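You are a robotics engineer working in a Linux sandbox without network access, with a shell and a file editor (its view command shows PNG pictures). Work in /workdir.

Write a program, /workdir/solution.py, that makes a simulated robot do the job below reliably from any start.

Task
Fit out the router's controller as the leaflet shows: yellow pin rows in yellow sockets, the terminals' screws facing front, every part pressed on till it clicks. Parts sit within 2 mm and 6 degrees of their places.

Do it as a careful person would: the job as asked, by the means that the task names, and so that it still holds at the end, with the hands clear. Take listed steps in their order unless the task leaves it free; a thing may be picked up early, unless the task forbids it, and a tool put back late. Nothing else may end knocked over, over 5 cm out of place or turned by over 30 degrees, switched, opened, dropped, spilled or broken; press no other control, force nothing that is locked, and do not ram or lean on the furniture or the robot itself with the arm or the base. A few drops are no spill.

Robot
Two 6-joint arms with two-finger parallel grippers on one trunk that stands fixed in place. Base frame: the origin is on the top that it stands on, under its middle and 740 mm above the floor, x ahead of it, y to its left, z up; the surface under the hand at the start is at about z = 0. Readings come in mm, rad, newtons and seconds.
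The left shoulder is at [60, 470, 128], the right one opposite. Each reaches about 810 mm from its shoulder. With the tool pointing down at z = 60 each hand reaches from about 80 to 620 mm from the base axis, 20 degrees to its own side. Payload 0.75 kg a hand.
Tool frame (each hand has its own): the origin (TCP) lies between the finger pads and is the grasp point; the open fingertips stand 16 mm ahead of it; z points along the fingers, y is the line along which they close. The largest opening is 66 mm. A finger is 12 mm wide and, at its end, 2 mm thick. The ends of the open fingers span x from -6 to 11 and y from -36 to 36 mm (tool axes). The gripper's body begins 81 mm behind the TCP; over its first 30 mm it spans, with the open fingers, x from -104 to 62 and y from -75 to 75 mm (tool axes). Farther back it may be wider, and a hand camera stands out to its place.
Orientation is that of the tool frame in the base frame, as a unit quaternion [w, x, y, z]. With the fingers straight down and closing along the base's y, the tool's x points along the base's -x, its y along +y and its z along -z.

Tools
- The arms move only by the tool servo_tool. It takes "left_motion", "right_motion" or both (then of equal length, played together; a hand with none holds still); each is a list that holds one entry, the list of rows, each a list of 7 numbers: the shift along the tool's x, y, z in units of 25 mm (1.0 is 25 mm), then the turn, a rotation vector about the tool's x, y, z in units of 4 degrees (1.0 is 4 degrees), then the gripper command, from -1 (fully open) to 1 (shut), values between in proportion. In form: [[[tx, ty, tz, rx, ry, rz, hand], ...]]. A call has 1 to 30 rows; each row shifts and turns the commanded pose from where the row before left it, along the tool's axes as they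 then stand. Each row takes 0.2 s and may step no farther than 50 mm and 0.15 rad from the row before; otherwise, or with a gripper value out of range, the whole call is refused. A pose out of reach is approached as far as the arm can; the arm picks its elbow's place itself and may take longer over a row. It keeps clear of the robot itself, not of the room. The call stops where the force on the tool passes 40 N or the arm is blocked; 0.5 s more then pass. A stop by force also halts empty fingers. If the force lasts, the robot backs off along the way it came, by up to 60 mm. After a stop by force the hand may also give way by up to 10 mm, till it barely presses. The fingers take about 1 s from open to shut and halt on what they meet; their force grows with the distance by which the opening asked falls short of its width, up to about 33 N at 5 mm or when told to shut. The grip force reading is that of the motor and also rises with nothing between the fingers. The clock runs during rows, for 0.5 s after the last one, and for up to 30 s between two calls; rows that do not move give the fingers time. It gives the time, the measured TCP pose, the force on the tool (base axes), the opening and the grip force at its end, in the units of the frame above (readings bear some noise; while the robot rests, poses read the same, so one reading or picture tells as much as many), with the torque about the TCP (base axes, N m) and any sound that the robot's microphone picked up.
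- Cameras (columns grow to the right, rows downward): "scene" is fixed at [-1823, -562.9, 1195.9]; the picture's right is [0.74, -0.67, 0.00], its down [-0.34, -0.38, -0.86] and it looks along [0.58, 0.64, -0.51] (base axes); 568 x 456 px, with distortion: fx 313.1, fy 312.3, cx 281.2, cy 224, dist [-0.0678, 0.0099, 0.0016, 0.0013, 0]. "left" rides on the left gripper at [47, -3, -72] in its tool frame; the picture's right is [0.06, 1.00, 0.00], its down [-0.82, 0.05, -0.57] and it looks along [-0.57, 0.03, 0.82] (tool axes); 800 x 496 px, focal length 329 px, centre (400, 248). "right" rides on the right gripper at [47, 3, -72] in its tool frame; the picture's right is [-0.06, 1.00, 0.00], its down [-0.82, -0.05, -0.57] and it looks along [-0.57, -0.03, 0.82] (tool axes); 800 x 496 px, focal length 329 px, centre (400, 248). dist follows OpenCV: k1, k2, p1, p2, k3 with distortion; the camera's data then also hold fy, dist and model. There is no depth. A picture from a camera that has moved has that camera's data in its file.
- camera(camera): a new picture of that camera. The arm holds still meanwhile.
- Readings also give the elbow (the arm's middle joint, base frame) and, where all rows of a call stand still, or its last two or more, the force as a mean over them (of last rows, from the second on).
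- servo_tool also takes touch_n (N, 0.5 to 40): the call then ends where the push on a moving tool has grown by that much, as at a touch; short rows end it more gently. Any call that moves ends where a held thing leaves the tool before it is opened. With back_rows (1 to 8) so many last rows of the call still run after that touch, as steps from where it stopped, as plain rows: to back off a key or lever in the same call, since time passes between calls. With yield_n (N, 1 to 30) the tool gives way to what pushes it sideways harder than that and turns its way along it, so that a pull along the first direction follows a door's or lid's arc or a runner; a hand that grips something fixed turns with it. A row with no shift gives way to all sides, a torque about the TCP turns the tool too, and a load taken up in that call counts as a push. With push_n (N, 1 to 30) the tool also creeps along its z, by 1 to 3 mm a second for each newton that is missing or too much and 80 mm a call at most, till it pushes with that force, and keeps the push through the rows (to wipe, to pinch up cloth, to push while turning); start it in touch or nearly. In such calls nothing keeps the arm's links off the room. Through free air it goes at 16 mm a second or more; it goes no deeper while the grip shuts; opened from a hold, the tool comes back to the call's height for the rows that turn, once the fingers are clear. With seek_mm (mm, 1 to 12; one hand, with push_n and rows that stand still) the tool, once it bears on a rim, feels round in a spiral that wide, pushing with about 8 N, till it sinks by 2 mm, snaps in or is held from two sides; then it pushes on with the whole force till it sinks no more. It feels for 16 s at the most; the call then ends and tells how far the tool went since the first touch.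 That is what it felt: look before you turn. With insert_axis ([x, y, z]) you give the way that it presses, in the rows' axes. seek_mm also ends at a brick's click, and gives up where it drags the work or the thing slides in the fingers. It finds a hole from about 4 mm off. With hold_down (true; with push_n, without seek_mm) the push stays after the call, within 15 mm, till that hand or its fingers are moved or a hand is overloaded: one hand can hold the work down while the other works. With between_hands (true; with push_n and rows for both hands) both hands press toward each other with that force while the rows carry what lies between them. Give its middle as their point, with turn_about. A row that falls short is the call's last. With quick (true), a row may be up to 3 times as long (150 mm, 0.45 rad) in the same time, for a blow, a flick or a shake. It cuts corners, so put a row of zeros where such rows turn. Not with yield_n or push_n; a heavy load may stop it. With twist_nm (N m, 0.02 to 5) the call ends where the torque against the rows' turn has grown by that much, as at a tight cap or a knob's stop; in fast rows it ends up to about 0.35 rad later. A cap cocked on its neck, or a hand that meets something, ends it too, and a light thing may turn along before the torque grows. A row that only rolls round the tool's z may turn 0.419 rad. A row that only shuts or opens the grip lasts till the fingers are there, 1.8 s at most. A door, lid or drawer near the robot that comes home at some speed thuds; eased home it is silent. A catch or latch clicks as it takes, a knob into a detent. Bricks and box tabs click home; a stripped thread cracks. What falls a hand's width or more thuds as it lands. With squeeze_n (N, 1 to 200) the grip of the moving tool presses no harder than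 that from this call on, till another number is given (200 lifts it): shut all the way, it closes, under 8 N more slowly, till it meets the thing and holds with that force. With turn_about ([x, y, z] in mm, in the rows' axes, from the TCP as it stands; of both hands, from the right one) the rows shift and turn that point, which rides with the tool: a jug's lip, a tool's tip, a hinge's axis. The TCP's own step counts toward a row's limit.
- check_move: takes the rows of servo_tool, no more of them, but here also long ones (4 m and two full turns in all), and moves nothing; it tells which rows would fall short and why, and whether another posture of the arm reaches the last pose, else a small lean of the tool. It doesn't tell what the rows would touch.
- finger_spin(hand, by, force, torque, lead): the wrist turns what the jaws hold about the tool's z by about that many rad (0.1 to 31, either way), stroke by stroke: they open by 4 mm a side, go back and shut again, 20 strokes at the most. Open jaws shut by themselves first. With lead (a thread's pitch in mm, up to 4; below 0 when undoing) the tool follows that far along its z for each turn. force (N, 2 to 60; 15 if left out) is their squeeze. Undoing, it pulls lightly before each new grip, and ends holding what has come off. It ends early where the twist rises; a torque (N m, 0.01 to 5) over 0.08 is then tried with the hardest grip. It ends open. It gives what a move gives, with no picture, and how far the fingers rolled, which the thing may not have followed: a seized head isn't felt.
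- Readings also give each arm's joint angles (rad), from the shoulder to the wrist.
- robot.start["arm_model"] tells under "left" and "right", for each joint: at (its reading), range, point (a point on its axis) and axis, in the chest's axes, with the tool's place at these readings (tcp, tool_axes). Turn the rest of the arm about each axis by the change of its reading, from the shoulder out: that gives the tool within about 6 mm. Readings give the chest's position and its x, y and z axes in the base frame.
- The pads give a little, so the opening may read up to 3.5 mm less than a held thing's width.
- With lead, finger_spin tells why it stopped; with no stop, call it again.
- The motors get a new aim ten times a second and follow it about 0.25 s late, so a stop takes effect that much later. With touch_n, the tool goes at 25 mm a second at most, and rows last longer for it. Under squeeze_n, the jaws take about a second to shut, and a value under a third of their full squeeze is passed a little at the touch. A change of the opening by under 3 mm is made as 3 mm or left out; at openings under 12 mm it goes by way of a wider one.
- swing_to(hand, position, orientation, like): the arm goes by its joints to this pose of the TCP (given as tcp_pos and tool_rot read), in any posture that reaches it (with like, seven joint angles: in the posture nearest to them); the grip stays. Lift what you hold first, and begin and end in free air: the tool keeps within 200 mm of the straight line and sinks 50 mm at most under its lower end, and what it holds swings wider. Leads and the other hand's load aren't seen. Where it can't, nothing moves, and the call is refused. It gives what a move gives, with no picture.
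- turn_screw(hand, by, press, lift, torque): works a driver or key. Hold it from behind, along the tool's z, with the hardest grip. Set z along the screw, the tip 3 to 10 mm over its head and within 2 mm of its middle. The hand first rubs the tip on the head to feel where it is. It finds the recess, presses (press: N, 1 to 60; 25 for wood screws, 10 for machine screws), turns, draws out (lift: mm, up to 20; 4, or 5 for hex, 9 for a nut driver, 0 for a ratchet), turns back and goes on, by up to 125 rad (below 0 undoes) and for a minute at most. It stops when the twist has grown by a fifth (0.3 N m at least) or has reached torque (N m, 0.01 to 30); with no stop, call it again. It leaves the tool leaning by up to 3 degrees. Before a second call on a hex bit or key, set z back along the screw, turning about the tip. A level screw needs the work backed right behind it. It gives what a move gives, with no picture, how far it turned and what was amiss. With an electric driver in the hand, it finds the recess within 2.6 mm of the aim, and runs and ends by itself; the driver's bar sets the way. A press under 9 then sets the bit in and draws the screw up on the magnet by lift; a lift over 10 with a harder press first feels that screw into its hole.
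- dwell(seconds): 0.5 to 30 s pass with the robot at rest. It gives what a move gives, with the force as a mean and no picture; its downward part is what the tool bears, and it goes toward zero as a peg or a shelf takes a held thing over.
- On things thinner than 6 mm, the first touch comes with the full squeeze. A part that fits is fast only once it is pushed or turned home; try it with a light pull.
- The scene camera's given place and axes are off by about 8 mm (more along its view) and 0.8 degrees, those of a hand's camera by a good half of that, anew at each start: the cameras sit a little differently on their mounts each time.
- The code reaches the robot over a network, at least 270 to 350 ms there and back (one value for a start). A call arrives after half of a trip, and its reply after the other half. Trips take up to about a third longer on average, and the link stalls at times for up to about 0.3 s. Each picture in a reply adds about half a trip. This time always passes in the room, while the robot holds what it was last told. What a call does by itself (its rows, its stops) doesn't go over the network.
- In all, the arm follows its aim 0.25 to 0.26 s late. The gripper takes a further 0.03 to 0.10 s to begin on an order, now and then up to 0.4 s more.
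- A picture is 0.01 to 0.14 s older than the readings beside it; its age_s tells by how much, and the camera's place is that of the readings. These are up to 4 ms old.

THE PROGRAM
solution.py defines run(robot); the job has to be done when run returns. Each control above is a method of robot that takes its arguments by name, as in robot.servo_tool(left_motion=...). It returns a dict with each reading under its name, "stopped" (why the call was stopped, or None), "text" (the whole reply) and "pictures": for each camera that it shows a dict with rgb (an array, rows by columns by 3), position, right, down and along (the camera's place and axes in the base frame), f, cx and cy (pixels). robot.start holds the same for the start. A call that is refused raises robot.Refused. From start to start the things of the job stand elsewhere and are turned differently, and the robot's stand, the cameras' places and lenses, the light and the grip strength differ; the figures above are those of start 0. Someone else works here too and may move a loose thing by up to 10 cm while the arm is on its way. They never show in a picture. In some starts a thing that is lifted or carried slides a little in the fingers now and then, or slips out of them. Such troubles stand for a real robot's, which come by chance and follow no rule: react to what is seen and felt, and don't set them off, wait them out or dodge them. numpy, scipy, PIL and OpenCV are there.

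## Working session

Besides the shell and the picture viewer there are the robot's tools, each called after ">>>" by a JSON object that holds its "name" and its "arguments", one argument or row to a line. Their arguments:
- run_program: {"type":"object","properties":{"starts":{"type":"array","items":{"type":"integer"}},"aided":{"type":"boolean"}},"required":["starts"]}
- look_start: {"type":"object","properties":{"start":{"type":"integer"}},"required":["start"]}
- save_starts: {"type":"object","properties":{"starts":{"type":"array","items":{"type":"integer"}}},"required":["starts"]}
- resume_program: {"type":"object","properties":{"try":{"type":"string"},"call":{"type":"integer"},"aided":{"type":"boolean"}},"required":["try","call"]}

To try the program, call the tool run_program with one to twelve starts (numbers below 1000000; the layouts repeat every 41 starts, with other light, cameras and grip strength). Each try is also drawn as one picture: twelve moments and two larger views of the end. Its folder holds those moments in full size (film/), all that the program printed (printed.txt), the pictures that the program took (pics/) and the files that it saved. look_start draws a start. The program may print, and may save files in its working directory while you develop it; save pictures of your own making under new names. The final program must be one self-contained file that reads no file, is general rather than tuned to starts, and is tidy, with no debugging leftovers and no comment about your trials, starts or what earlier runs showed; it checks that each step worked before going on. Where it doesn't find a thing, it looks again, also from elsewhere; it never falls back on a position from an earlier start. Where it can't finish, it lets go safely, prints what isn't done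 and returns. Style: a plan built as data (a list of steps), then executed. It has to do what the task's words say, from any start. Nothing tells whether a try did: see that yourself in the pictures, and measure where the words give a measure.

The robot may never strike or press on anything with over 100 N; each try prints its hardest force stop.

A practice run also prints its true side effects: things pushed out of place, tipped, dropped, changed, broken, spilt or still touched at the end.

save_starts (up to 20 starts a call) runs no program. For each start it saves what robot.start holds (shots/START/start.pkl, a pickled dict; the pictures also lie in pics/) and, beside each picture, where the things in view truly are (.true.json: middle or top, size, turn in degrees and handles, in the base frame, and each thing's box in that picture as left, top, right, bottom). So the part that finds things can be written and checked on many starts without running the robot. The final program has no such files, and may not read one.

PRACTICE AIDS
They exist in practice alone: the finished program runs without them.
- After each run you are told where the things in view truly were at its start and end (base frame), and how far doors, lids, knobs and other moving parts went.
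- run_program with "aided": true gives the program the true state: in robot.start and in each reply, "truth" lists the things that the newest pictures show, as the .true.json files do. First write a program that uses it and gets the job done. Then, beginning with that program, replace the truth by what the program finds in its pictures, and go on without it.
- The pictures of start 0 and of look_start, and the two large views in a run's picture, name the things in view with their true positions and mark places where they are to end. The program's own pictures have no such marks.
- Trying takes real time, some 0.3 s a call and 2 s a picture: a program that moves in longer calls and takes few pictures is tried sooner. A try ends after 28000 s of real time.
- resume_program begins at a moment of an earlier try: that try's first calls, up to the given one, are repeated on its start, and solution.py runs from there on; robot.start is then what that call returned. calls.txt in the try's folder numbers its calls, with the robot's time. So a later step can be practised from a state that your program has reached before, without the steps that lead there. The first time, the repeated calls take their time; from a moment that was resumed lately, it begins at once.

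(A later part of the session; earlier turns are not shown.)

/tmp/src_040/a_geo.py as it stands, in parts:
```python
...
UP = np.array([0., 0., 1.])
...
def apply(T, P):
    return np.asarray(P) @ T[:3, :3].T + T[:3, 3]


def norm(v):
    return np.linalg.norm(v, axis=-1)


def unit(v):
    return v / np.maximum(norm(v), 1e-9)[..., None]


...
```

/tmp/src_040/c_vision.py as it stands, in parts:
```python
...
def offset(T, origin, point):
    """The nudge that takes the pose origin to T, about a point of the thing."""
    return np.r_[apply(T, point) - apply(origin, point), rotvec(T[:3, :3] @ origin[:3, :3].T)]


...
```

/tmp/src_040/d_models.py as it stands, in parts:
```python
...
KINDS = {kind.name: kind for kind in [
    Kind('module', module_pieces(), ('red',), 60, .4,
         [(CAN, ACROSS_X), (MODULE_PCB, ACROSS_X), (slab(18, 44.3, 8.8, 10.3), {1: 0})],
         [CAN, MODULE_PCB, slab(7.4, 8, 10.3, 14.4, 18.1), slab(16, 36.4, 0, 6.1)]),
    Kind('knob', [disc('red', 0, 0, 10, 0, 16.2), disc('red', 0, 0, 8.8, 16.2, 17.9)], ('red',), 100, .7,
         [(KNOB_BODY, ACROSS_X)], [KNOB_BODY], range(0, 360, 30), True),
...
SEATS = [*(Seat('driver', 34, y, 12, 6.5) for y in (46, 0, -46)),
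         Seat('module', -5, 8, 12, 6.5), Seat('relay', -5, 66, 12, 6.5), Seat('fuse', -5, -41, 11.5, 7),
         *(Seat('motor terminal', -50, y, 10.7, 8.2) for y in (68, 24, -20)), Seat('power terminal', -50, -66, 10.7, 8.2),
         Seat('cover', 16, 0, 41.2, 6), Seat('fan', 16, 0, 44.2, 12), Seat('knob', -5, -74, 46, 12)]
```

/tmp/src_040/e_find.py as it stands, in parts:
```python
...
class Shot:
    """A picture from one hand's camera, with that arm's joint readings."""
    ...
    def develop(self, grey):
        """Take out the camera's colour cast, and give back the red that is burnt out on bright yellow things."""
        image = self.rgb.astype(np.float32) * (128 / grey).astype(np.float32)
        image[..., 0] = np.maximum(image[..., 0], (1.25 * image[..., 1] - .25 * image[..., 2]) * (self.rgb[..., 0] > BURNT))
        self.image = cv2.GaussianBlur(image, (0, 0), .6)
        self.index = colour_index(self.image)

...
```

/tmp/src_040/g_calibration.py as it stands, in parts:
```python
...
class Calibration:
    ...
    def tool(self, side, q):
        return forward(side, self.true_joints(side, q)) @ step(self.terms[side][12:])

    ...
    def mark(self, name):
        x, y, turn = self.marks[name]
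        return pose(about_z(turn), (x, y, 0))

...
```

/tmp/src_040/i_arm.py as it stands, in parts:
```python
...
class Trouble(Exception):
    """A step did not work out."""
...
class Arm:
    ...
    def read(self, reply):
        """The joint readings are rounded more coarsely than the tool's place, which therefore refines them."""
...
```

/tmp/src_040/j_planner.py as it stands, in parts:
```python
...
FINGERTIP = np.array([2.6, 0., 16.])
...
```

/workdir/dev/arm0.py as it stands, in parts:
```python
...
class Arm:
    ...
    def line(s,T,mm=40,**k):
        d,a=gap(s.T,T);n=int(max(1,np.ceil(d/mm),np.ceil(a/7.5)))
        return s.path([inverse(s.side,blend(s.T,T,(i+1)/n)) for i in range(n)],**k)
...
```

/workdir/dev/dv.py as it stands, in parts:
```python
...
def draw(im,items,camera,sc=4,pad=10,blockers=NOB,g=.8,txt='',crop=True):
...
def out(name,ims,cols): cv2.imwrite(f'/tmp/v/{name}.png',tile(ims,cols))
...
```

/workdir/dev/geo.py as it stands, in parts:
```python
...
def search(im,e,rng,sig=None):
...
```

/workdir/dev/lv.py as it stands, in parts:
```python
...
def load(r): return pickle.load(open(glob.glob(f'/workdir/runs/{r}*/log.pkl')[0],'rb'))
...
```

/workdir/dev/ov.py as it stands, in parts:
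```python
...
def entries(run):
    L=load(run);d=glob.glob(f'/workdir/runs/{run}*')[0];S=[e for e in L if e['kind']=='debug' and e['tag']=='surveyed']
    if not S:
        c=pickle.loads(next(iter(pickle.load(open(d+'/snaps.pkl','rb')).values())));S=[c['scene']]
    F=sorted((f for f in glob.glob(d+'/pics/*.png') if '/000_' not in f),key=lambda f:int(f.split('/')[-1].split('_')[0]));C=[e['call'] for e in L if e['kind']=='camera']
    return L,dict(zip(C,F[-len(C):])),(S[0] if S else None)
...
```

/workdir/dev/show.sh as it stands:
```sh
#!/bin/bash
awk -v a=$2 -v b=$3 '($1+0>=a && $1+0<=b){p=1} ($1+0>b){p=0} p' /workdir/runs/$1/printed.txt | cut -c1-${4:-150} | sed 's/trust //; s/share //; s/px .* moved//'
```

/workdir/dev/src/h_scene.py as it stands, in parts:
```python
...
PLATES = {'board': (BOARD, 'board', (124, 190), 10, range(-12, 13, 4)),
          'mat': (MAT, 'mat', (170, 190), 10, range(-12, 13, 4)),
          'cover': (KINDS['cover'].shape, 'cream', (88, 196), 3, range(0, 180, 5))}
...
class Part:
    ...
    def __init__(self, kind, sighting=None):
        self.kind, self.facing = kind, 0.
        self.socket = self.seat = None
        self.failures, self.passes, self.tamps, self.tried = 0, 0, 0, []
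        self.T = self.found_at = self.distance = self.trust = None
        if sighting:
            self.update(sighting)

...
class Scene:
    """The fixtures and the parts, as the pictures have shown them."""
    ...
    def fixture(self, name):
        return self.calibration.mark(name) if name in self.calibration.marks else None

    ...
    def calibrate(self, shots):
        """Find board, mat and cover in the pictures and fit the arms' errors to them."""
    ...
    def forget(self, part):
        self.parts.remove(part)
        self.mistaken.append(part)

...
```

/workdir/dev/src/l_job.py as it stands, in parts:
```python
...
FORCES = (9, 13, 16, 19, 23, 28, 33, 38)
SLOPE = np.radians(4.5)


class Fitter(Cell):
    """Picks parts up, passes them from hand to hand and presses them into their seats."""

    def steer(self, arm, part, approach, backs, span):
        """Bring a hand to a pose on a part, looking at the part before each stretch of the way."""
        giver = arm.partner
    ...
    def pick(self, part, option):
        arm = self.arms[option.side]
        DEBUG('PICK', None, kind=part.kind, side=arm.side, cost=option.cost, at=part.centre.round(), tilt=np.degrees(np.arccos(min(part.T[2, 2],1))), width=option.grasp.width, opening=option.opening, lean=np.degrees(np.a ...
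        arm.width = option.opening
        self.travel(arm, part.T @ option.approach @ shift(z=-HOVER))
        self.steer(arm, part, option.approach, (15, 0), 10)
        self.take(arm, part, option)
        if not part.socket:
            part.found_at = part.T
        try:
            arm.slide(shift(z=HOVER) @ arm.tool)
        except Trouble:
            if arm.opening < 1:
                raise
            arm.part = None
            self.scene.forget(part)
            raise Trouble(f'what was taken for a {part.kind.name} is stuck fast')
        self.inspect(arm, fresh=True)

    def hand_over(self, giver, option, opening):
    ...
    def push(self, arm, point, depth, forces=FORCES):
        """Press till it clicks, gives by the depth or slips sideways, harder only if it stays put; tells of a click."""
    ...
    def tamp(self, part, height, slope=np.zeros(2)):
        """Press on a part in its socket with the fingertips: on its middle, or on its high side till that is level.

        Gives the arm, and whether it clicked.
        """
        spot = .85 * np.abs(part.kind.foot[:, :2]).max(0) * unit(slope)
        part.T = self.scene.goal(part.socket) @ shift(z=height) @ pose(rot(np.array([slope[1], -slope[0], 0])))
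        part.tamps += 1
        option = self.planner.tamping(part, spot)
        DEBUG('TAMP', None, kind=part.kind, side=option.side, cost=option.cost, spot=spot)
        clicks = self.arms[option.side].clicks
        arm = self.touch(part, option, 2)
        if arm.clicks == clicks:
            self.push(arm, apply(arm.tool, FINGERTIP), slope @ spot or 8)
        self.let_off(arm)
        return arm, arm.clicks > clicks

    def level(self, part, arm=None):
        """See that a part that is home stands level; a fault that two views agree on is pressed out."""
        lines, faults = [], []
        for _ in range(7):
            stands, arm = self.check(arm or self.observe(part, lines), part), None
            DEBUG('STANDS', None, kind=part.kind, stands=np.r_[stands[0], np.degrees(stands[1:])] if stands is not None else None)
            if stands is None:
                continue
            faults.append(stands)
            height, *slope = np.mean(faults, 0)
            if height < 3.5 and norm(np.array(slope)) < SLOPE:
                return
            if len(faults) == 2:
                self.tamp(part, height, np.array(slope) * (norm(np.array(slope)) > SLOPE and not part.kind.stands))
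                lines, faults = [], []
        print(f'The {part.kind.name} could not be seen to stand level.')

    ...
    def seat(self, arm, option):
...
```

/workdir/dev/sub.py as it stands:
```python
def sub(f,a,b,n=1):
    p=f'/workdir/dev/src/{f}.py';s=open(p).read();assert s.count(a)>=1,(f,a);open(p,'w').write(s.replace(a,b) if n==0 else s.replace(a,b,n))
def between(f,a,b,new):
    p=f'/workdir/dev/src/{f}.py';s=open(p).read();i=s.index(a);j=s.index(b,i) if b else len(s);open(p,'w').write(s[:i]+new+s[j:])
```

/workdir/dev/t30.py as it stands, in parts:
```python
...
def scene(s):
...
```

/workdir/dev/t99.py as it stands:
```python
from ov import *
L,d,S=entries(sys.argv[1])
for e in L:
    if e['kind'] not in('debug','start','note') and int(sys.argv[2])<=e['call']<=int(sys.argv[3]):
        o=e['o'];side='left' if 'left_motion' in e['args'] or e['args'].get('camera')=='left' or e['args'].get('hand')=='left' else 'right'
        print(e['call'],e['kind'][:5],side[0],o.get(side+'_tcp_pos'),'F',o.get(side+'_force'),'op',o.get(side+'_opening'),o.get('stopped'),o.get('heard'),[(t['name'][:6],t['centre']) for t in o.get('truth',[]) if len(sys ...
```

```bash
cd /workdir/dev; export OMP_NUM_THREADS=1 OPENBLAS_NUM_THREADS=1; cat > t102.py <<'EOF'
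from dv import *
import os
for d in sorted(glob.glob('/workdir/runs/0[34]*/log.pkl')):
    if ' TAMP ' not in open(d[:-7]+'printed.txt').read(): continue
    L=pickle.load(open(d,'rb'))
    for i,e in enumerate(L):
        if e['kind']=='debug' and e['tag']=='TAMP':
            prev=[x for x in L[:i] if x['kind']=='debug' and x['tag'] in('STANDS','SEAT','SEATED')][-2:]
            lev=prev and prev[-1]['tag']=='STANDS'
            F=[];after=None;j=i
            for j in range(i+1,len(L)):
                x=L[j]
                if x['kind']=='debug' and x['tag']=='pressed': F.append((x['force'],round(x['z'],1),x['clicks']))
                if x['kind']=='debug' and x['tag'] in('STANDS','PICK','TAMP','SEAT'): after=x;break
            def tr(seq,c):
                for x in seq:
                    if isinstance(x.get('o'),dict):
                        ts=[t for t in x['o'].get('truth') or [] if e['name'] in t['name'] and (c is None or norm(np.array(t['centre'])-c)<12)]
                        if ts: return f"{ts[0]['foot_top_z'][1]:.0f}/{ts[0]['tilt']}"
            ci=[x for x in L[i:j] if x['kind']=='debug' and x['tag']=='close_in']
            c=apply(ci[0]['T'],KINDS[e['name']].shape.middle) if ci else None
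            print(d.split('/')[3],e['call'],e['name'][:5],'LEV' if lev else 'fin',[np.round(x['stands'],1).tolist() for x in prev if x['tag']=='STANDS' and x['stands'] is not None] if lev else '',tr(L[:i][::-1],c),'->',tr(L[j::-1],c),'F',F[-1][0] if F else 0,'dz',round(F[-1][1]-F[0][1],1) if F else 0,'click' if F and F[-1][2] else '')
EOF
python3 t102.py
```

```text
039_start87 360 fuse LEV [[0.2, -1.4, -4.7], [0.7, 0.3, -5.5]] 32/4 -> 31/1 F 16 dz -0.5 
042_start69 628 drive LEV [[-0.3, 9.8, -0.0], [-0.5, 1.1, -1.1]] 34/1 -> 32/1 F 33 dz -0.9 
042_start70 249 relay fin  34/0 -> 34/0 F 28 dz 0.0 
```

```bash
cd /workdir/runs; python3 - <<'EOF'
import glob,re
for f in sorted(glob.glob('*/printed.txt')):
    Ls=open(f).read().split('\n')
    for i,l in enumerate(Ls):
        if ' TAMP ' in l:
            prev=[x for x in Ls[max(0,i-8):i] if 'STANDS' in x]
            lev=bool(prev) and 'STANDS' in Ls[i-1]
            F=[];after=''
            for x in Ls[i+1:i+40]:
                m=re.search(r'pressed force (\d+) clicks (\d) z ([\d.]+)',x)
                if m: F.append((int(m[1]),int(m[2]),float(m[3])))
                if 'STANDS' in x or 'PICK' in x or 'Backing' in x or 'TAMP' in x: after=x.split('stands')[-1][:40];break
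            print(f.split('/')[0],l.split()[0],l.split()[2][:5],'LEV' if lev else 'fin',[x.split('stands ')[-1] for x in prev[-2:]] if lev else '','F',F[-1][0] if F else 0,'dz',round(F[-1][2]-F[0][2],1) if F else 0,'click' if F and F[-1][1] else '','->',after)
EOF
```

```text
017_start3 174 drive fin  F 29 dz -0.1  -> 192 PICK driver side left cost 0.3 at [3
017_start3 236 modul fin  F 29 dz -0.7  -> 253 PICK module side left cost 0.58 at [
017_start3 319 relay fin  F 35 dz -0.8  -> 336 PICK fuse side left cost 1.93 at [32
018_start0 315 fuse fin  F 23 dz -2.9 click -> 332 PICK motor terminal side left cost 0
018_start0 443 motor fin  F 23 dz -1.0 click -> 459 PICK motor terminal side left cost 0
018_start3 187 modul fin  F 23 dz -1.8 click -> 203 PICK relay side left cost 0.56 at [4
018_start5 454 motor fin  F 23 dz -1.1 click -> 468 PICK power terminal side left cost 0
021_start5 523 modul LEV ['[0.64, -0.37, 7.44]', '[1.31, -0.75, 6.31]'] F 16 dz -2.5  ->  [0.11, -1.27, -1.33]
022_start1 190 modul fin  F 23 dz -4.3 click ->  [0.52, 1.33, -1.79]
022_start2 182 modul fin  F 16 dz -2.1 click ->  [1.33, 0.76, 0.7]
022_start4 120 drive fin  F 16 dz -2.4 click ->  [0.52, 0.38, -0.73]
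022_start4 251 modul fin  F 23 dz -4.0 click ->  [-0.01, 1.37, -1.13]
022_start6 118 drive fin  F 9 dz 0.0 click ->  [0.72, 0.81, 0.01]
022_start7 201 modul fin  F 23 dz -3.8 click ->  [0.84, -0.74, -1.7]
022_start8 246 modul fin  F 23 dz -4.2 click ->  [-0.23, -0.17, -1.1]
023_start10 482 modul fin  F 16 dz -2.5 click ->  [0.93, -0.87, -1.72]
023_start11 188 modul fin  F 16 dz -2.0 click ->  [0.81, 0.03, -1.11]
023_start11 422 motor fin  F 16 dz -1.3 click ->  [1.19, 1.9, 0.02]
023_start13 183 modul fin  F 16 dz -2.0 click ->  [0.03, 0.78, -1.14]
023_start14 393 fuse fin  F 0 dz 0  -> Backing off: the fuse is not as expected
023_start14 565 fuse fin  F 0 dz 0  -> Backing off: the fuse is not as expected
023_start14 773 drive LEV ['[-0.83, -10.36, -5.91]', '[-0.19, 0.75, -0.67]'] F 9 dz 0.0  ->  [-0.18, 0.71, 0.55]
023_start9 72 drive fin  F 16 dz -3.6 click ->  [0.24, 0.58, -1.95]
023_start9 512 modul fin  F 16 dz -1.8 click ->  [0.5, 0.26, -1.57]
027_start54 279 relay LEV ['[1.68, -11.56, -2.52]', '[2.63, -1.67, -2.92]'] F 16 dz -0.4  ->  [1.18, -7.6, -3.27]
027_start54 296 relay LEV ['[1.18, -7.6, -3.27]', '[-0.02, -10.97, -2.41]'] F 13 dz -1.2  ->  [-0.95, 3.47, -3.12]
039_start87 360 fuse LEV ['[0.25, -1.38, -4.73]', '[0.7, 0.29, -5.55]'] F 16 dz -0.5  ->  [0.29, 0.67, -2.08]
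042_start69 628 drive LEV ['[-0.31, 9.79, -0.05]', '[-0.5, 1.13, -1.11]'] F 33 dz -0.9  ->  [-2.05, 0.44, 1.35]
042_start70 249 relay fin  F 28 dz -0.0  -> Backing off: the relay has not clicked.
```

```bash
cd /workdir/dev; export OMP_NUM_THREADS=1 OPENBLAS_NUM_THREADS=1; cat > ed_tmp.py <<'EOF'
from sub import *
sub('l_job', '''        lines, faults = [], []
        for _ in range(7):
''', '''        lines, views = [], []
        for _ in range(8):
''')
sub('l_job', '''            faults.append(stands)
            height, *slope = np.mean(faults, 0)
            if height < 3.5 and norm(np.array(slope)) < SLOPE:
                return
            if len(faults) == 2:
                self.tamp(part, height, np.array(slope) * (norm(np.array(slope)) > SLOPE and not part.kind.stands))
                lines, faults = [], []
''', '''            views.append(stands)
            stands = np.median(views, 0)
            if not askew(stands):
                return
            if sum(map(askew, views)) > 1:
                self.tamp(part, stands[0], stands[1:] * (norm(stands[1:]) > SLOPE and not part.kind.stands))
                lines, views = [], []
''')
sub('l_job', '''SLOPE = np.radians(4.5)

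''', '''SLOPE = np.radians(4.5)


def askew(stands):
    """Whether a part's height over its place and its slope call for another push."""
    return stands[0] > 3.5 or norm(stands[1:]) > SLOPE

''')
sub('l_job', '''        """Press on a part in its socket with the fingertips: on its middle, or on its high side till that is level.
''', '''        """Press on a part in its socket with the fingertips: on its middle, or gently on its high side till that is level.
''')
sub('l_job', '''            self.push(arm, apply(arm.tool, FINGERTIP), slope @ spot or 8)
''', '''            depth, forces = (slope @ spot, FORCES[:2 + part.tamps]) if slope.any() else (8, FORCES)
            self.push(arm, apply(arm.tool, FINGERTIP), depth, forces)
''')
sub('l_job', """            if arm.opening < 1:
                raise
            arm.part = None
            self.scene.forget(part)
            raise Trouble(f'what was taken for a {part.kind.name} is stuck fast')
""", """            if arm.opening < 1:
                raise
            arm.part, part.snags = None, part.snags + 1
            if part.snags > 2:
                self.scene.forget(part)
            raise Trouble(f'the {part.kind.name} is caught on something')
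""")
sub('h_scene', "self.failures, self.passes, self.tamps, self.tried = 0, 0, 0, []", "self.failures, self.passes, self.tamps, self.snags, self.tried = 0, 0, 0, 0, []")
EOF
python3 ed_tmp.py; cat src/g_calibration.py; for r in 041_start27 042_start68 042_start69 042_start72; do grep -m1 surveyed ../runs/$r/printed.txt | cut -c1-70; done
```

```text
# ---------------------------------------------------------------- calibration

def weight_torques(side, q):
    """What the arm's own weight loads each joint with (N m)."""
    tool, points, axes = chain(side, q)
    s, e, w = points[[0, 2, 3]]
    masses = np.array([.8, .8, .67])[:, None]
    centres = np.array([s + .68 * (e - s), e + .58 * (w - e), w + 70 * tool[:3, 2] - 15 * tool[:3, 0]])
    beyond = np.arange(6)[:, None] <= [1, 3, 5]
    moments = np.cross(centres - points[:, None], -9.81e-3 * masses * UP)
    return np.einsum('jmk,jk,jm->j', moments, axes, beyond)


class Calibration:
    """Where the hands truly are for given readings, fitted to all sightings of things that lie still on the table.

    Each arm has six joint offsets, six joint sags and a small shift and turn of the hand on the wrist.
    """
    USUAL = np.r_[np.zeros(9), .025, .025, np.zeros(7)]
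    SPREAD = np.r_[[.035] * 6, 1e-4, .004, .004, .015, .015, .015, [.6] * 3, [.004] * 3]

    def __init__(self):
        self.terms = {side: self.USUAL.copy() for side in SHOULDER}
        self.marks, self.sightings = {}, []

    def true_joints(self, side, q):
        return q + self.terms[side][:6] + self.terms[side][6:12] * weight_torques(side, q)

    def tool(self, side, q):
        return forward(side, self.true_joints(side, q)) @ step(self.terms[side][12:])

    def joints(self, side, T):
        """The readings at which the tool truly has this pose, or None."""
        q = inverse(side, T @ inv(step(self.terms[side][12:])))
        if q is None:
            return None
        reading = q
        for _ in range(2):
            reading = reading + q - self.true_joints(side, reading)
        return reading

    def mark(self, name):
        x, y, turn = self.marks[name]
        return pose(about_z(turn), (x, y, 0))

    def note(self, name, shape, shot, T, covariance):
        self.marks.setdefault(name, np.r_[T[:2, 3], np.arctan2(T[1, 0], T[0, 0])])
        self.sightings.append((name, shape.middle, shot.side, shot.q, weight_torques(shot.side, shot.q),
                               inv(shot.tool) @ T, np.linalg.inv(4 * covariance + spread(.4, .08))))

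    def solve(self, rounds=2):
        names = list(self.marks)
        arms = {side: slice(18 * i, 18 * i + 18) for i, side in enumerate(self.terms)}
        marks = {name: slice(36 + 3 * i, 39 + 3 * i) for i, name in enumerate(names)}
        firm = np.r_[self.SPREAD ** -2, self.SPREAD ** -2, np.full(3 * len(names), 1e-4)]
        for _ in range(rounds):
            H = np.diag(firm)
            b = firm * np.concatenate([self.USUAL - x for x in self.terms.values()] + [np.zeros(3 * len(names))])
            for name, middle, side, q, load, relative, weight in self.sightings:
                terms = self.terms[side]
                tool, points, axes = chain(side, q + terms[:6] + terms[6:12] * load)
                seen, R = tool @ step(terms[12:]) @ relative, tool[:3, :3].T
                miss, at = offset(seen, self.mark(name), middle), apply(seen, middle)
                by_joint = np.c_[np.cross(axes, at - points), axes]
                J = np.zeros((len(b), 6))
                J[arms[side]] = np.r_[by_joint, by_joint * load[:, None], np.c_[R, 0 * R],
                                      np.c_[np.cross(R, at - tool[:3, 3]), R]]
                J[marks[name]] = -np.eye(6)[[0, 1, 5]]
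                weighted = J @ weight / (1 + np.sqrt(miss @ weight @ miss) / 4)
                H, b = H + weighted @ J.T, b - weighted @ miss
            change = np.linalg.solve(H, b)
            for side in arms:
                self.terms[side] += change[arms[side]]
            for name in marks:
                self.marks[name] += change[marks[name]]
26 surveyed board [ 3.2128e+02 -3.9630e+01  2.0000e-02] mot[354,178,15
26 surveyed board [ 3.2276e+02 -4.2370e+01  2.0000e-02] mot[355,175,15
26 surveyed board [ 2.6821e+02 -4.1000e-01 -1.0000e-02] dri[385,344,11
26 surveyed board [ 2.6791e+02 -9.9580e+01  1.0000e-02] mod[284,-59,18
```

```bash
cd /workdir/dev; export OMP_NUM_THREADS=1 OPENBLAS_NUM_THREADS=1; cat > t103.py <<'EOF'
from ov import *
def DEBUG(*a,**k): pass
ims=[]
for run in sys.argv[1:]:
    L,d,S=entries(run);sc=Scene();sc.mounts,sc.greys=S['mounts'],S['greys'];shots=[]
    for e in [e for e in L if e['kind']=='debug' and e['tag']=='survey']:
        s=Shot(e['side'],e['q'],e['opening'],cv2.imread(d[e['call']])[::-1,::-1,::-1]);s.develop(S['greys'][e['side']]);shots.append(s)
    sc.calibrate(shots);c=sc.calibration;print(run,{k:v.round(2).tolist() for k,v in c.marks.items()})
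    for name,middle,side,q,load,rel,w in c.sightings:
        miss=offset(c.tool(side,q)@rel,c.mark(name),middle);print('  ',name,side,[i for i,s in enumerate(shots) if s.q is q],np.r_[miss[:3],np.degrees(miss[3:])].round(1),round(float(np.sqrt(miss@w@miss)),1))
    print({s:np.degrees(t[:6]).round(1).tolist() for s,t in c.terms.items()})
    if not ims: ims=[draw(s.image,[(PLATES[n][0],sc.fixture(n)) for n in c.marks],s.camera,.5,crop=False,txt=str(i)) for i,s in enumerate(shots)]
out('o',ims,4)
EOF
python3 t103.py 042_start68 042_start69
```

```text
042_start68 {'mat': [327.45, 192.98, 0.02], 'board': [322.76, -42.37, 0.02], 'cover': [115.72, -148.77, -0.06]}
   mat left [1] [-0.3  0.1 -1.9 -0.3  0.3 -0.1] 2.7
   board left [1] [-0.3  0.3  0.3  0.1  0.1  0. ] 1.0
   mat left [2] [ 1.7 -0.4 -1.7 -0.3 -0.2 -0. ] 2.6
   board left [3] [ 0.1  0.2  0.1  0.1 -0.1  0.1] 0.7
   mat left [4] [ 0.  -0.1 -0.4  0.1  0.1 -0.1] 0.7
   board left [4] [-0.1  0.6  1.8  0.3  0.2  0. ] 2.3
   board right [6] [-0.2 -0.1  1.2 -0.2  0.1 -0. ] 1.9
   board right [7] [ 0.1  0.1 -0.1  0.  -0.  -0. ] 0.1
   cover right [7] [ 0.1  0.3 -1.2 -0.  -0.   0. ] 1.7
   board right [8] [ 0.  -0.1  0.4 -0.1  0.1 -0. ] 0.9
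   cover right [8] [-1.2  1.  -2.   0.4  0.2 -0.2] 1.9
   mat right [9] [ 0.2  2.1 -2.   0.1 -0.1 -0. ] 1.7
   board right [9] [ 0.  -0.3  0.9 -0.2  0.1 -0. ] 1.7
   cover right [9] [-0.4  0.1 -1.5  0.3 -0.  -0. ] 1.2
{'left': [0.6, -0.5, 0.5, 1.0, 0.9, 0.2], 'right': [0.3, 0.3, -0.1, 2.0, -3.1, -2.9]}
042_start69 {'mat': [277.8, 235.0, -0.01], 'board': [268.21, -0.41, -0.01], 'cover': [226.72, -231.59, -1.64]}
   mat left [1] [-0.3  0.1 -0.6  0.   0.8  0. ] 2.0
   board left [1] [-0.3  0.5  0.7  0.1  0.2  0.1] 1.1
   mat left [2] [ 0.7 -0.  -0.7 -0.   0.2 -0.1] 1.6
   board left [2] [0.1 0.3 0.8 0.2 0.1 0. ] 1.0
   mat left [3] [-0.1 -0.1 -0.6  0.  -0.   0. ] 0.8
   board left [3] [ 0.   0.3  0.6  0.1  0.  -0. ] 0.8
   mat left [4] [ 0.6 -0.1 -0.2 -0.2  1.2 -0.2] 1.0
   board left [4] [-0.   0.1  1.1  0.3  0.1  0. ] 1.5
   cover left [4] [ 0.1  0.6  0.2  0.1  0.2 -0.5] 1.0
   board right [6] [-0.2 -0.1  0.5 -0.1  0.   0. ] 0.9
   cover right [6] [-0.   0.1 -0.2  0.1  0.2 -0.4] 1.4
   board right [7] [-0.2 -0.3  0.5 -0.2 -0.2 -0.2] 0.7
   cover right [7] [ 0.5  0.1 -0.7 -0.  -0.1 -0.4] 2.8
   board right [8] [-0.1 -0.1  0.3 -0.  -0.1  0. ] 0.7
   cover right [8] [-0.1  0.2 -0.9  0.1  0.1 -0.4] 2.7
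   mat right [9] [ 0.3  2.6 -2.3  0.1 -0.1 -0. ] 1.9
   board right [9] [ 0.2 -0.2  0.7 -0.1 -0.1 -0. ] 1.2
   cover right [9] [  0.1   0.1  -0.7  -0.2  -0.3 179.5] 1016.7
{'left': [-1.3, 0.8, -0.8, 2.7, -0.3, 1.2], 'right': [-0.6, 0.0, 0.1, 0.7, 0.4, -3.5]}
```

View /tmp/v/o.png

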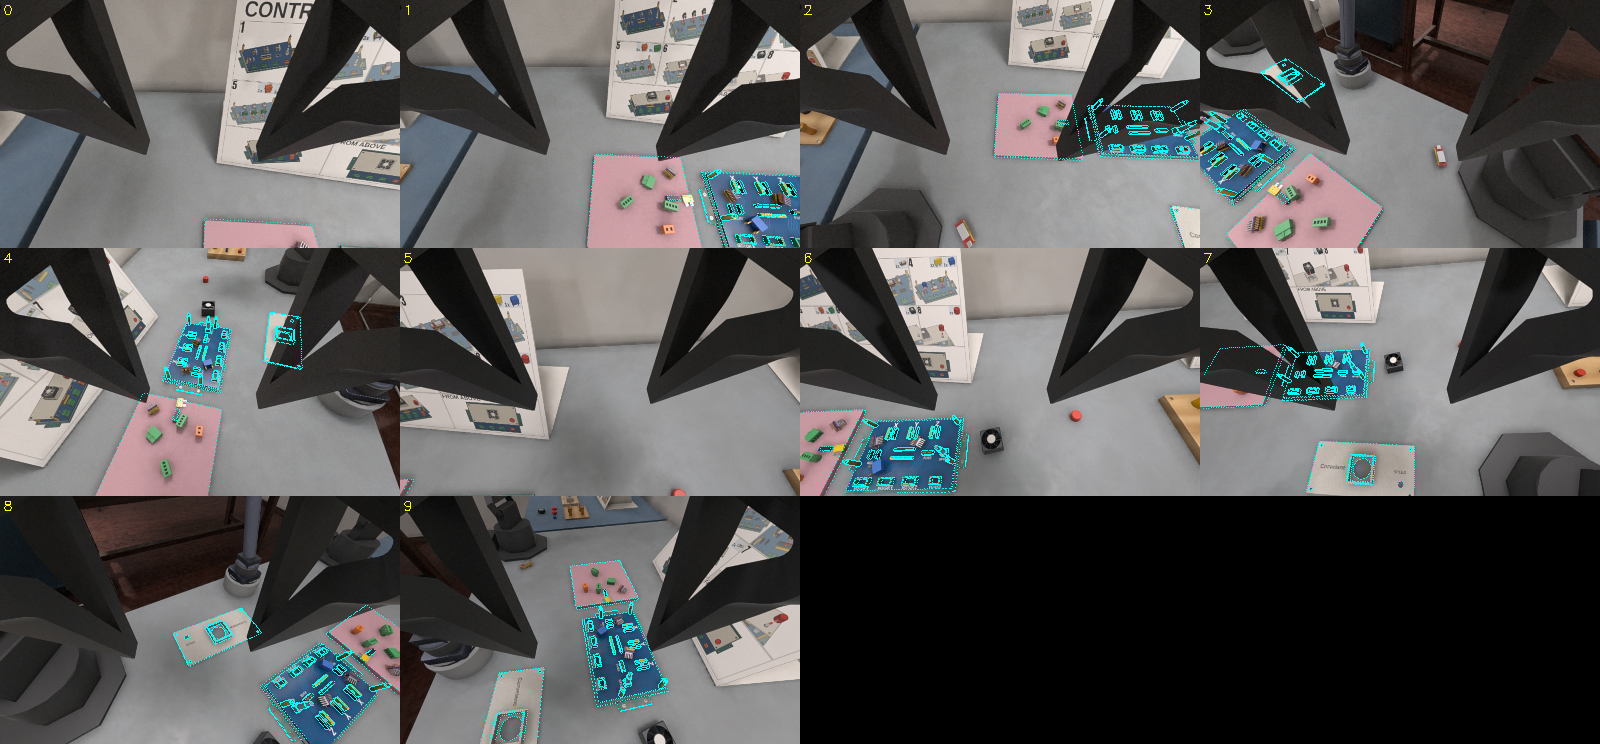

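```bash
cd /workdir/dev; export OMP_NUM_THREADS=1 OPENBLAS_NUM_THREADS=1; for r in 041_start27 042_start68 042_start72; do echo $r; grep -A2 " PASS " ../runs/$r/printed.txt | grep close_in | sed 's/.*moved//' | tr '\n' ' '; echo; done; ./show.sh 042_start69 285 364 140
```

```text
041_start27
 [-0.4, -3.2, -0.8, -2.7, 0.3, -2.4]  [-0.8, -1.5, 2.5, 0.5, -0.4, -0.4]  [-2.2, 4.7, -1.1, 0.4, -0.5, 0.6]  [-1.3, 0.3, -1.8, 0.4, 0.4, 0.1]  [-2.0, -3.5, 0.0, -5.1, 0.0, 0.1]  [-0.3, -1.3, -2.6, 1.1, 0.4, -0.3] 
042_start68
 [2.2, -1.6, 0.8, -0.2, 0.0, -1.5]  [1.7, -3.4, 1.0, -0.0, -0.1, -0.3]  [-6.0, 2.2, -2.5, -2.2, -0.2, 0.3]  [0.6, -0.7, -2.0, -1.6, 0.5, 0.2]  [-0.8, 1.9, -2.6, 0.2, 0.2, 1.2]  [1.7, -1.8, -1.4, -0.4, 0.1, 0.3] 
042_start72
 [1.6, -3.1, 0.2, 0.9, -0.6, 0.6]  [-2.2, 0.6, -0.3, -0.2, -0.5, 0.2]  [0.5, 2.2, 1.6, -0.1, -1.5, 0.3]  [-1.3, -1.3, -3.3, 0.2, 0.4, 0.1]  [-1.3, 0.6, -2.4, 3.5, 0.1, -0.1] 
285 examine relay 0.90 1.00 moved [0.2, -2.4, 0.1, -0.3, -1.2, 0.2]
285 PICK relay side left cost 1.18 at [120.0, -62.0, 8.0] tilt 91.21 width 19.7 opening 33.7 lean 28.79
289 close_in relay 0.73 1.00 moved [-0.7, -0.5, -1.9, -0.5, -1.2, -0.9]
291 close_in relay 0.70 1.00 moved [-0.2, 0.2, -0.2, 0.2, 0.1, 0.0]
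294 gripped opening 18.9 width 19.7 miss [0.4, -0.14, 0.81]
296 inspect relay 0.63 0.89  [0.1, -0.0, -0.2, -0.1, 0.4, -0.1]
296 PASS relay side right cost 1.15 width 15.6 opening 29.6
298 inspect relay 0.25 0.89  [-0.0, -0.0, -0.0, 0.0, 0.0, -0.0]
300 close_in relay 0.91 1.00 moved [1.6, 1.0, -0.9, -1.4, 0.8, 0.5]
302 close_in relay 0.68 1.00 moved [0.2, -0.3, -0.5, -0.6, 0.8, -0.2]
304 close_in relay 0.20 1.00 moved [-0.0, -0.2, -0.5, 0.3, 0.6, 0.1]
Backing off: the relay is not as expected.
307 inspect relay 0.27 0.89  [-0.0, -0.0, 0.0, 0.0, 0.0, -0.0]
307 PASS relay side right cost 1.15 width 15.6 opening 29.6
310 inspect relay 0.65 0.89  [-0.0, 0.0, -0.0, 0.0, 0.0, -0.0]
312 close_in relay 0.79 1.00 moved [-0.3, -0.5, -3.3, 0.6, 1.5, -0.4]
314 close_in relay 0.73 1.00 moved [0.7, -0.2, -0.5, -0.0, 0.9, 0.0]
316 close_in relay 0.72 1.00 moved [0.4, 0.2, 0.1, -0.1, 0.3, -0.0]
318 gripped opening 14.7 width 15.6 miss [-0.3, -0.1, -0.06]
322 inspect relay 0.67 0.90  [-0.5, 0.0, 0.5, -0.0, -0.4, 0.2]
322 SEAT relay side right cost 0.76 y 66.0 opening 29.7 tool [0.0, -1.3, 31.0, -119.7, 119.3, 15.2]
325 board edges 0.78 covered False moved [0.2, -0.7, 1.1, 0.0, -0.1, -0.0]
325 inspect relay 0.46 0.90  [-0.0, 0.0, -0.0, 0.0, -0.0, 0.0]
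325 gauge miss [0.91, 0.78, 30.44] worst 1.23 tilt 0.05
327 board edges 0.81 covered False moved [-0.2, -0.0, 0.1, -0.1, 0.0, -0.0]
327 inspect relay 0.35 0.90  [-0.0, 0.0, -0.0, 0.0, -0.0, 0.0]
327 gauge miss [0.23, 1.47, 15.86] worst 1.5 tilt 0.09
330 board edges 0.72 covered False moved [0.2, -0.0, -0.2, 0.1, -0.0, -0.0]
330 inspect relay 0.30 0.90  [-0.0, 0.0, -0.0, 0.0, -0.0, 0.0]
330 gauge miss [-0.89, 0.21, 2.63] worst 0.92 tilt 0.08
331 pressed force 9 clicks 0 z 45.47
332 pressed force 9 clicks 0 z 45.45
333 pressed force 13 clicks 0 z 45.47
334 pressed force 16 clicks 0 z 45.36
335 pressed force 19 clicks 0 z 45.38
336 pressed force 23 clicks 0 z 45.38
338 board edges 0.71 covered False moved [0.1, 0.0, -0.2, 0.0, 0.1, 0.0]
338 inspect relay 0.30 0.90  [-0.0, 0.0, -0.0, 0.0, -0.0, 0.0]
338 gauge miss [-1.77, 0.42, 2.46] worst 2.15 tilt 0.11
342 board edges 0.78 covered False moved [-0.1, -0.1, -0.3, 0.0, 0.0, 0.0]
342 inspect relay 0.01 0.90  [-0.0, 0.0, -0.0, -0.0, 0.0, 0.0]
343 board edges 0.75 covered False moved [-0.8, -2.2, 2.0, 0.0, 0.2, 0.3]
343 witness relay 0.25 0.50 moved [0.1, 1.8, -1.5, 1.1, -0.2, -0.3]
343 gauge miss [-1.67, -0.61, 12.02] worst 1.78 tilt 0.07
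346 board edges 0.73 covered False moved [0.3, 0.0, 0.1, 0.1, -0.0, 0.0]
346 inspect relay 0.02 0.90  [-0.0, -0.0, -0.0, -0.0, 0.0, 0.0]
347 board edges 0.77 covered False moved [-0.8, -2.2, 2.1, 0.0, 0.2, 0.3]
347 witness relay 0.23 0.53 moved [0.1, 2.0, -1.9, 3.0, -0.4, 0.1]
347 gauge miss [-1.32, 0.24, 4.08] worst 1.37 tilt 0.05
350 board edges 0.72 covered False moved [0.4, 0.1, -0.1, 0.1, -0.0, -0.0]
350 inspect relay 0.01 0.90  [-0.0, 0.0, -0.0, -0.0, 0.0, 0.0]
351 board edges 0.75 covered False moved [-0.8, -2.2, 2.1, 0.0, 0.2, 0.3]
351 witness relay 0.17 0.51 moved [0.0, 2.0, -1.9, 2.4, -0.4, 0.0]
351 gauge miss [0.26, 0.21, 3.23] worst 0.39 tilt 0.04
352 pressed force 9 clicks 0 z 45.34
353 pressed force 9 clicks 0 z 45.36
354 pressed force 13 clicks 0 z 45.34
355 pressed force 16 clicks 0 z 45.34
356 pressed force 19 clicks 0 z 45.34
357 pressed force 23 clicks 0 z 45.04
359 board edges 0.7 covered False moved [0.3, 0.2, -0.2, 0.1, -0.1, -0.0]
359 inspect relay 0.03 0.90  [-0.0, 0.0, -0.0, 0.0, 0.0, 0.0]
Backing off: the relay is not in the hand as expected.
362 inspect relay 0.12 0.90  [-0.8, 0.0, 0.4, 0.2, -1.1, -0.0]
While backing off, the relay is not in the hand as expected.
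362 PUT relay side right place [120.0, -90.0, 0.0, 0.0, 0.0, 91.0]
```

```bash
cd /workdir/dev; export OMP_NUM_THREADS=1 OPENBLAS_NUM_THREADS=1; python3 ov.py 042_start69 c310 298 304 322 325 330 338 342 343 351 362; cp /tmp/v/o.png /tmp/v/a.png; python3 ov.py 042_start70 c310 225 227 232 240 246; python3 -c "
import cv2,numpy as np
a=cv2.imread('/tmp/v/a.png');b=cv2.imread('/tmp/v/o.png');cv2.imwrite('/tmp/v/o.png',np.vstack([a,b[:, :a.shape[1]]]))"; python3 t99.py 042_start69 322 343 relay | grep -v camer | cut -c1-160;  python3 t99.py 042_start70 225 248 relay | grep -v camer | cut -c1-160
```

```text
323 servo r [280.6, -389.4, 268.4] F [0.4, 0.1, -1.5] op 14.7 None None [('relay', [277.0, -388.0, 247.0])]
324 servo r [261.8, 67.9, 73.7] F [0.4, 2.4, 0.5] op 14.7 None None [('relay', [263.0, 69.0, 53.0])]
326 servo r [260.9, 68.7, 59.2] F [-1.4, -0.7, -1.9] op 14.7 None None [('relay', [262.0, 70.0, 39.0])]
328 servo r [262.1, 68.4, 54.4] F [3.7, 7.8, 1.2] op 14.7 None None [('relay', [263.0, 69.0, 34.0])]
329 servo r [260.0, 67.6, 46.1] F [2.8, 3.6, 3.3] op 14.7 None None [('relay', [261.0, 68.0, 26.0])]
331 servo r [259.4, 67.5, 44.9] F [-0.9, -2.1, 6.5] op 14.7 None None [('relay', [261.0, 68.0, 25.0])]
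332 servo r [259.3, 67.6, 44.9] F [-2.0, -5.5, 6.5] op 14.7 None None [('relay', [261.0, 68.0, 25.0])]
333 servo r [259.3, 67.6, 44.9] F [-1.9, -5.0, 5.9] op 14.7 None None [('relay', [261.0, 68.0, 25.0])]
334 servo r [259.3, 67.7, 44.8] F [0.6, 2.6, 8.2] op 14.7 None None [('relay', [261.0, 68.0, 25.0])]
335 servo r [259.4, 67.7, 44.8] F [2.9, 5.6, 9.3] op 14.7 None None [('relay', [261.0, 68.0, 25.0])]
336 servo r [259.3, 67.6, 44.8] F [3.2, 9.4, 11.8] op 14.7 None None [('relay', [260.0, 68.0, 25.0])]
337 servo r [258.8, 67.7, 45.8] F [2.4, 4.5, 0.3] op 14.7 None None [('relay', [260.0, 68.0, 26.0])]
339 servo l [159.9, 180.2, 196.9] F [1.7, -4.7, 2.6] op 65.8 None None [('relay', [260.0, 69.0, 26.0])]
340 servo l [133.3, 127.4, 117.9] F [-0.2, -5.7, -0.4] op 65.8 None None [('relay', [260.0, 69.0, 26.0])]
341 servo r [259.2, 66.8, 55.2] F [-0.4, 0.0, -2.2] op 14.7 None None [('relay', [260.0, 67.0, 35.0])]
226 servo r [306.7, 117.9, 74.9] F [-1.3, -3.5, -0.5] op 14.8 None None [('relay', [312.0, 117.0, 53.0])]
228 servo r [306.4, 119.7, 59.9] F [0.1, 0.0, -0.5] op 14.8 None None [('relay', [312.0, 119.0, 39.0])]
230 servo r [306.0, 119.7, 54.6] F [-4.5, -9.4, -0.2] op 14.8 None None [('relay', [312.0, 119.0, 33.0])]
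231 servo r [305.9, 119.5, 49.7] F [5.4, 10.4, -0.2] op 14.8 None None [('relay', [312.0, 118.0, 28.0])]
233 servo r [303.4, 119.8, 46.3] F [-6.4, -12.2, -0.2] op 14.8 None None [('relay', [310.0, 119.0, 25.0])]
234 servo r [303.3, 119.9, 46.0] F [-6.6, -13.0, 2.4] op 14.8 None None [('relay', [309.0, 119.0, 24.0])]
235 servo r [303.7, 120.2, 45.9] F [-8.1, -16.5, 2.9] op 14.8 None None [('relay', [310.0, 119.0, 24.0])]
236 servo r [303.8, 120.1, 45.8] F [-0.8, 0.4, 6.2] op 14.8 None None [('relay', [310.0, 119.0, 24.0])]
237 servo r [303.9, 120.2, 45.7] F [-5.7, -11.9, 2.9] op 14.8 None None [('relay', [310.0, 119.0, 24.0])]
238 servo r [305.1, 120.8, 45.6] F [-8.5, -16.5, 2.6] op 14.8 None None [('relay', [311.0, 119.0, 24.0])]
239 servo r [306.3, 120.5, 45.9] F [-3.8, -6.4, 0.1] op 14.8 None None [('relay', [312.0, 119.0, 25.0])]
241 servo r [306.4, 120.9, 45.6] F [-7.2, -15.5, 3.6] op 14.8 None None [('relay', [312.0, 119.0, 24.0])]
242 servo r [306.5, 121.0, 46.0] F [-7.1, -16.9, 2.0] op 14.8 None None [('relay', [312.0, 119.0, 24.0])]
243 servo r [306.4, 120.3, 45.6] F [-6.8, -15.5, 0.7] op 14.8 None None [('relay', [312.0, 119.0, 24.0])]
244 servo r [306.2, 120.2, 45.5] F [1.2, -0.6, 7.2] op 14.8 None None [('relay', [312.0, 119.0, 24.0])]
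245 servo r [305.9, 120.0, 44.4] F [-4.8, -9.7, 0.1] op 14.8 stopped in row 7 (right hand): the force on the tool passed its limit at 40 N (the readings are fro
247 servo r [305.9, 120.3, 44.4] F [5.6, 8.1, 1.7] op 29.8 None None [('relay', [312.0, 121.0, 22.0])]
248 servo r [305.9, 101.1, 70.8] F [1.1, 3.1, -1.7] op 29.8 None None [('relay', [312.0, 121.0, 22.0])]
```

View /tmp/v/o.png

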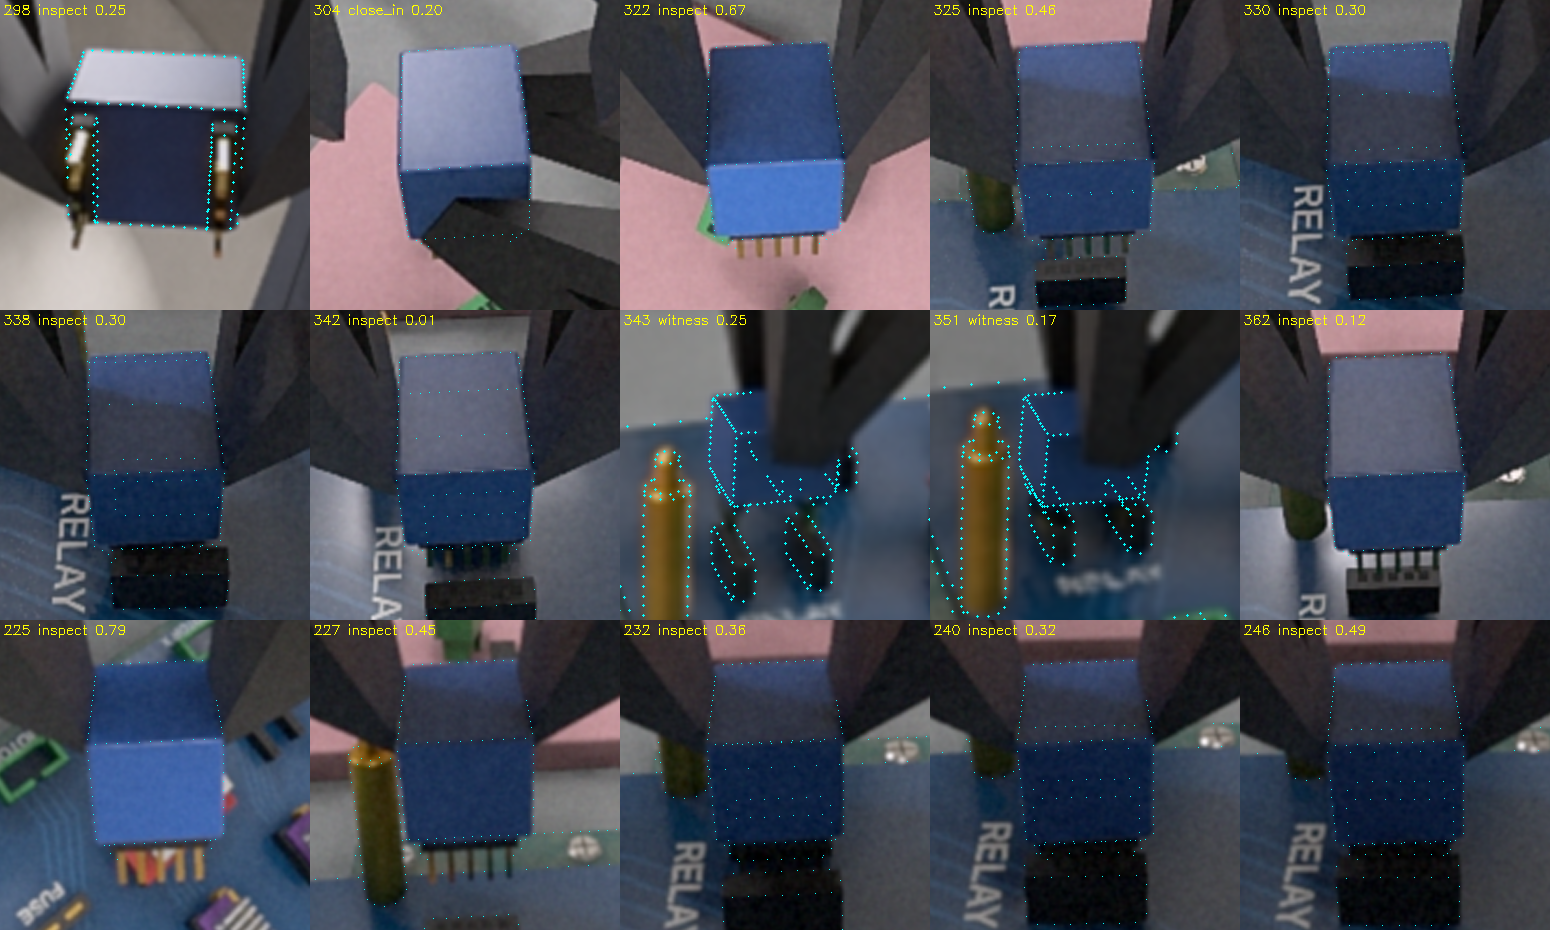

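```bash
cd /workdir/dev; export OMP_NUM_THREADS=1 OPENBLAS_NUM_THREADS=1; cat > t104.py <<'EOF'
# gauge error along the line of sight, per insertion (first two gauges, in the air)
from dv import *
import collections
R=collections.defaultdict(list)
for f in sorted(glob.glob('/workdir/runs/0[34]*/log.pkl')):
    L=pickle.load(open(f,'rb'));S=[e for e in L if e['kind']=='debug' and e['tag']=='surveyed']
    if not S: continue
    b=S[0]['marks']['board'];B=np.array([round((b[0]-17)/50)*50+17,round(b[1]/50)*50,0])
    truth=None;cur=None
    for e in L:
        if isinstance(e.get('o'),dict) and e['o'].get('truth'): truth=e['o']['truth']
        if e['kind']!='debug': continue
        if e['tag']=='SEAT': cur=dict(name=e['name'],y=e['y'],side=e['side'],tool=e['tool'],errs=[],run=f.split('/')[3],call=e['call'],w=0);R[e['name']].append(cur)
        if e['tag']=='inspect': ins=e
        if e['tag']=='witness' and cur: cur['w']=1
        if e['tag']=='gauge' and cur and len(cur['errs'])<2 and not cur['w'] and truth:
            k=KINDS[cur['name']];seat=[s for s in SEATS if s.kind is k and s.T[1,3]==cur['y']][0]
            c0=B+seat.T[:3,3]+[0,0,{'driver':11,'module':8.3,'relay':12,'fuse':9.5,'fan':15,'knob':9,'cover':8}.get(k.name,11)]
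            ts=[t for t in truth if k.name in t['name'] and norm(np.array(t['centre'])-c0-e['miss'])<7]
            if ts:
                err=e['miss']-(np.array(ts[0]['centre'])-c0);line=unit(apply(ins['T'],k.shape.middle)-ins['camera'][:3,3]);h=unit(line*[1,1,0])
                cur['errs'].append((err@h,err@np.cross(UP,h),err[2],np.degrees(np.arccos(-line[2]))))
for n,v in R.items():
    A=np.array([np.mean(c['errs'],0) for c in v if c['errs']])
    if not len(A): continue
    for lo,hi in((0,22),(22,36),(36,50),(50,90)):
        a=A[(A[:,3]>=lo)&(A[:,3]<hi)]
        if len(a): print(f'{n:15s} los {lo}-{hi} n={len(a):3d} fwd {a[:,0].mean():+.2f}±{a[:,0].std():.2f} side {a[:,1].mean():+.2f}±{a[:,1].std():.2f} z {a[:,2].mean():+.2f}±{a[:,2].std():.2f}')
print([(c['run'][4:],c['call'],np.round(np.mean(c['errs'],0),1).tolist()) for c in R['relay'] if c['errs'] and np.mean(c['errs'],0)[3]>36])
EOF
python3 t104.py
```

```text
driver          los 0-22 n= 14 fwd -0.06±0.23 side +0.02±0.35 z -0.07±0.79
driver          los 22-36 n= 82 fwd +0.10±0.26 side +0.05±0.23 z -0.59±0.41
driver          los 36-50 n=  1 fwd +0.43±0.00 side -0.08±0.00 z -0.30±0.00
driver          los 50-90 n=  2 fwd +0.50±0.53 side -0.26±0.16 z -0.70±0.06
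module          los 0-22 n=  9 fwd -0.31±0.41 side +0.08±0.26 z +0.93±0.56
module          los 22-36 n= 22 fwd -0.23±0.61 side +0.08±0.19 z +0.56±0.42
relay           los 0-22 n=  5 fwd -0.28±0.12 side -0.12±0.18 z -0.02±0.34
relay           los 22-36 n= 19 fwd -0.52±0.25 side -0.03±0.18 z +0.11±0.43
relay           los 36-50 n=  5 fwd -1.33±0.61 side -0.06±0.12 z +0.16±0.31
relay           los 50-90 n=  6 fwd -1.47±0.43 side -0.10±0.18 z +0.07±0.29
motor terminal  los 0-22 n=  8 fwd +0.11±0.70 side -0.14±0.27 z +0.28±0.68
motor terminal  los 22-36 n= 77 fwd -0.25±0.32 side -0.03±0.19 z +0.21±0.31
motor terminal  los 36-50 n=  9 fwd -0.52±0.36 side -0.04±0.17 z +0.32±0.39
power terminal  los 0-22 n=  4 fwd -0.34±0.26 side +0.08±0.16 z -0.07±0.55
power terminal  los 22-36 n= 26 fwd -0.08±0.37 side -0.04±0.22 z -0.21±0.55
power terminal  los 36-50 n=  1 fwd -1.01±0.00 side +0.04±0.00 z +0.40±0.00
fan             los 0-22 n=  1 fwd -0.80±0.00 side -0.57±0.00 z -0.49±0.00
fan             los 22-36 n= 28 fwd +0.71±0.27 side +0.15±0.18 z -1.42±0.30
fan             los 36-50 n=  2 fwd +1.68±0.07 side +0.08±0.03 z -1.06±0.04
knob            los 22-36 n= 31 fwd -0.68±0.33 side +0.11±0.26 z +0.94±0.57
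[('start88', 226, [-1.6, -0.1, -0.1, 51.0]), ('start88', 236, [-0.7, -0.2, -0.4, 53.5]), ('start21', 303, [-0.8, -0.0, -0.3, 44.1]), ('start61', 232, [-0.7, 0.1, 0.1, 43.0]), ('start66', 262, [-1.4, 0.2, 0.2, 54.3]), ('start66', 248, [-1.9, -0.0, 0.0, 55.1]), ('start85', 235, [-1.4, -0.2, 0.1, 38.7]), ('start28', 323, [-1.5, 0.0, 0.3, 40.3]), ('start29', 246, [-1.2, -0.1, 0.3, 50.8]), ('start69', 322, [-2.4, -0.1, 0.7, 39.4]), ('start70', 225, [-2.0, -0.4, 0.5, 53.6])]
```

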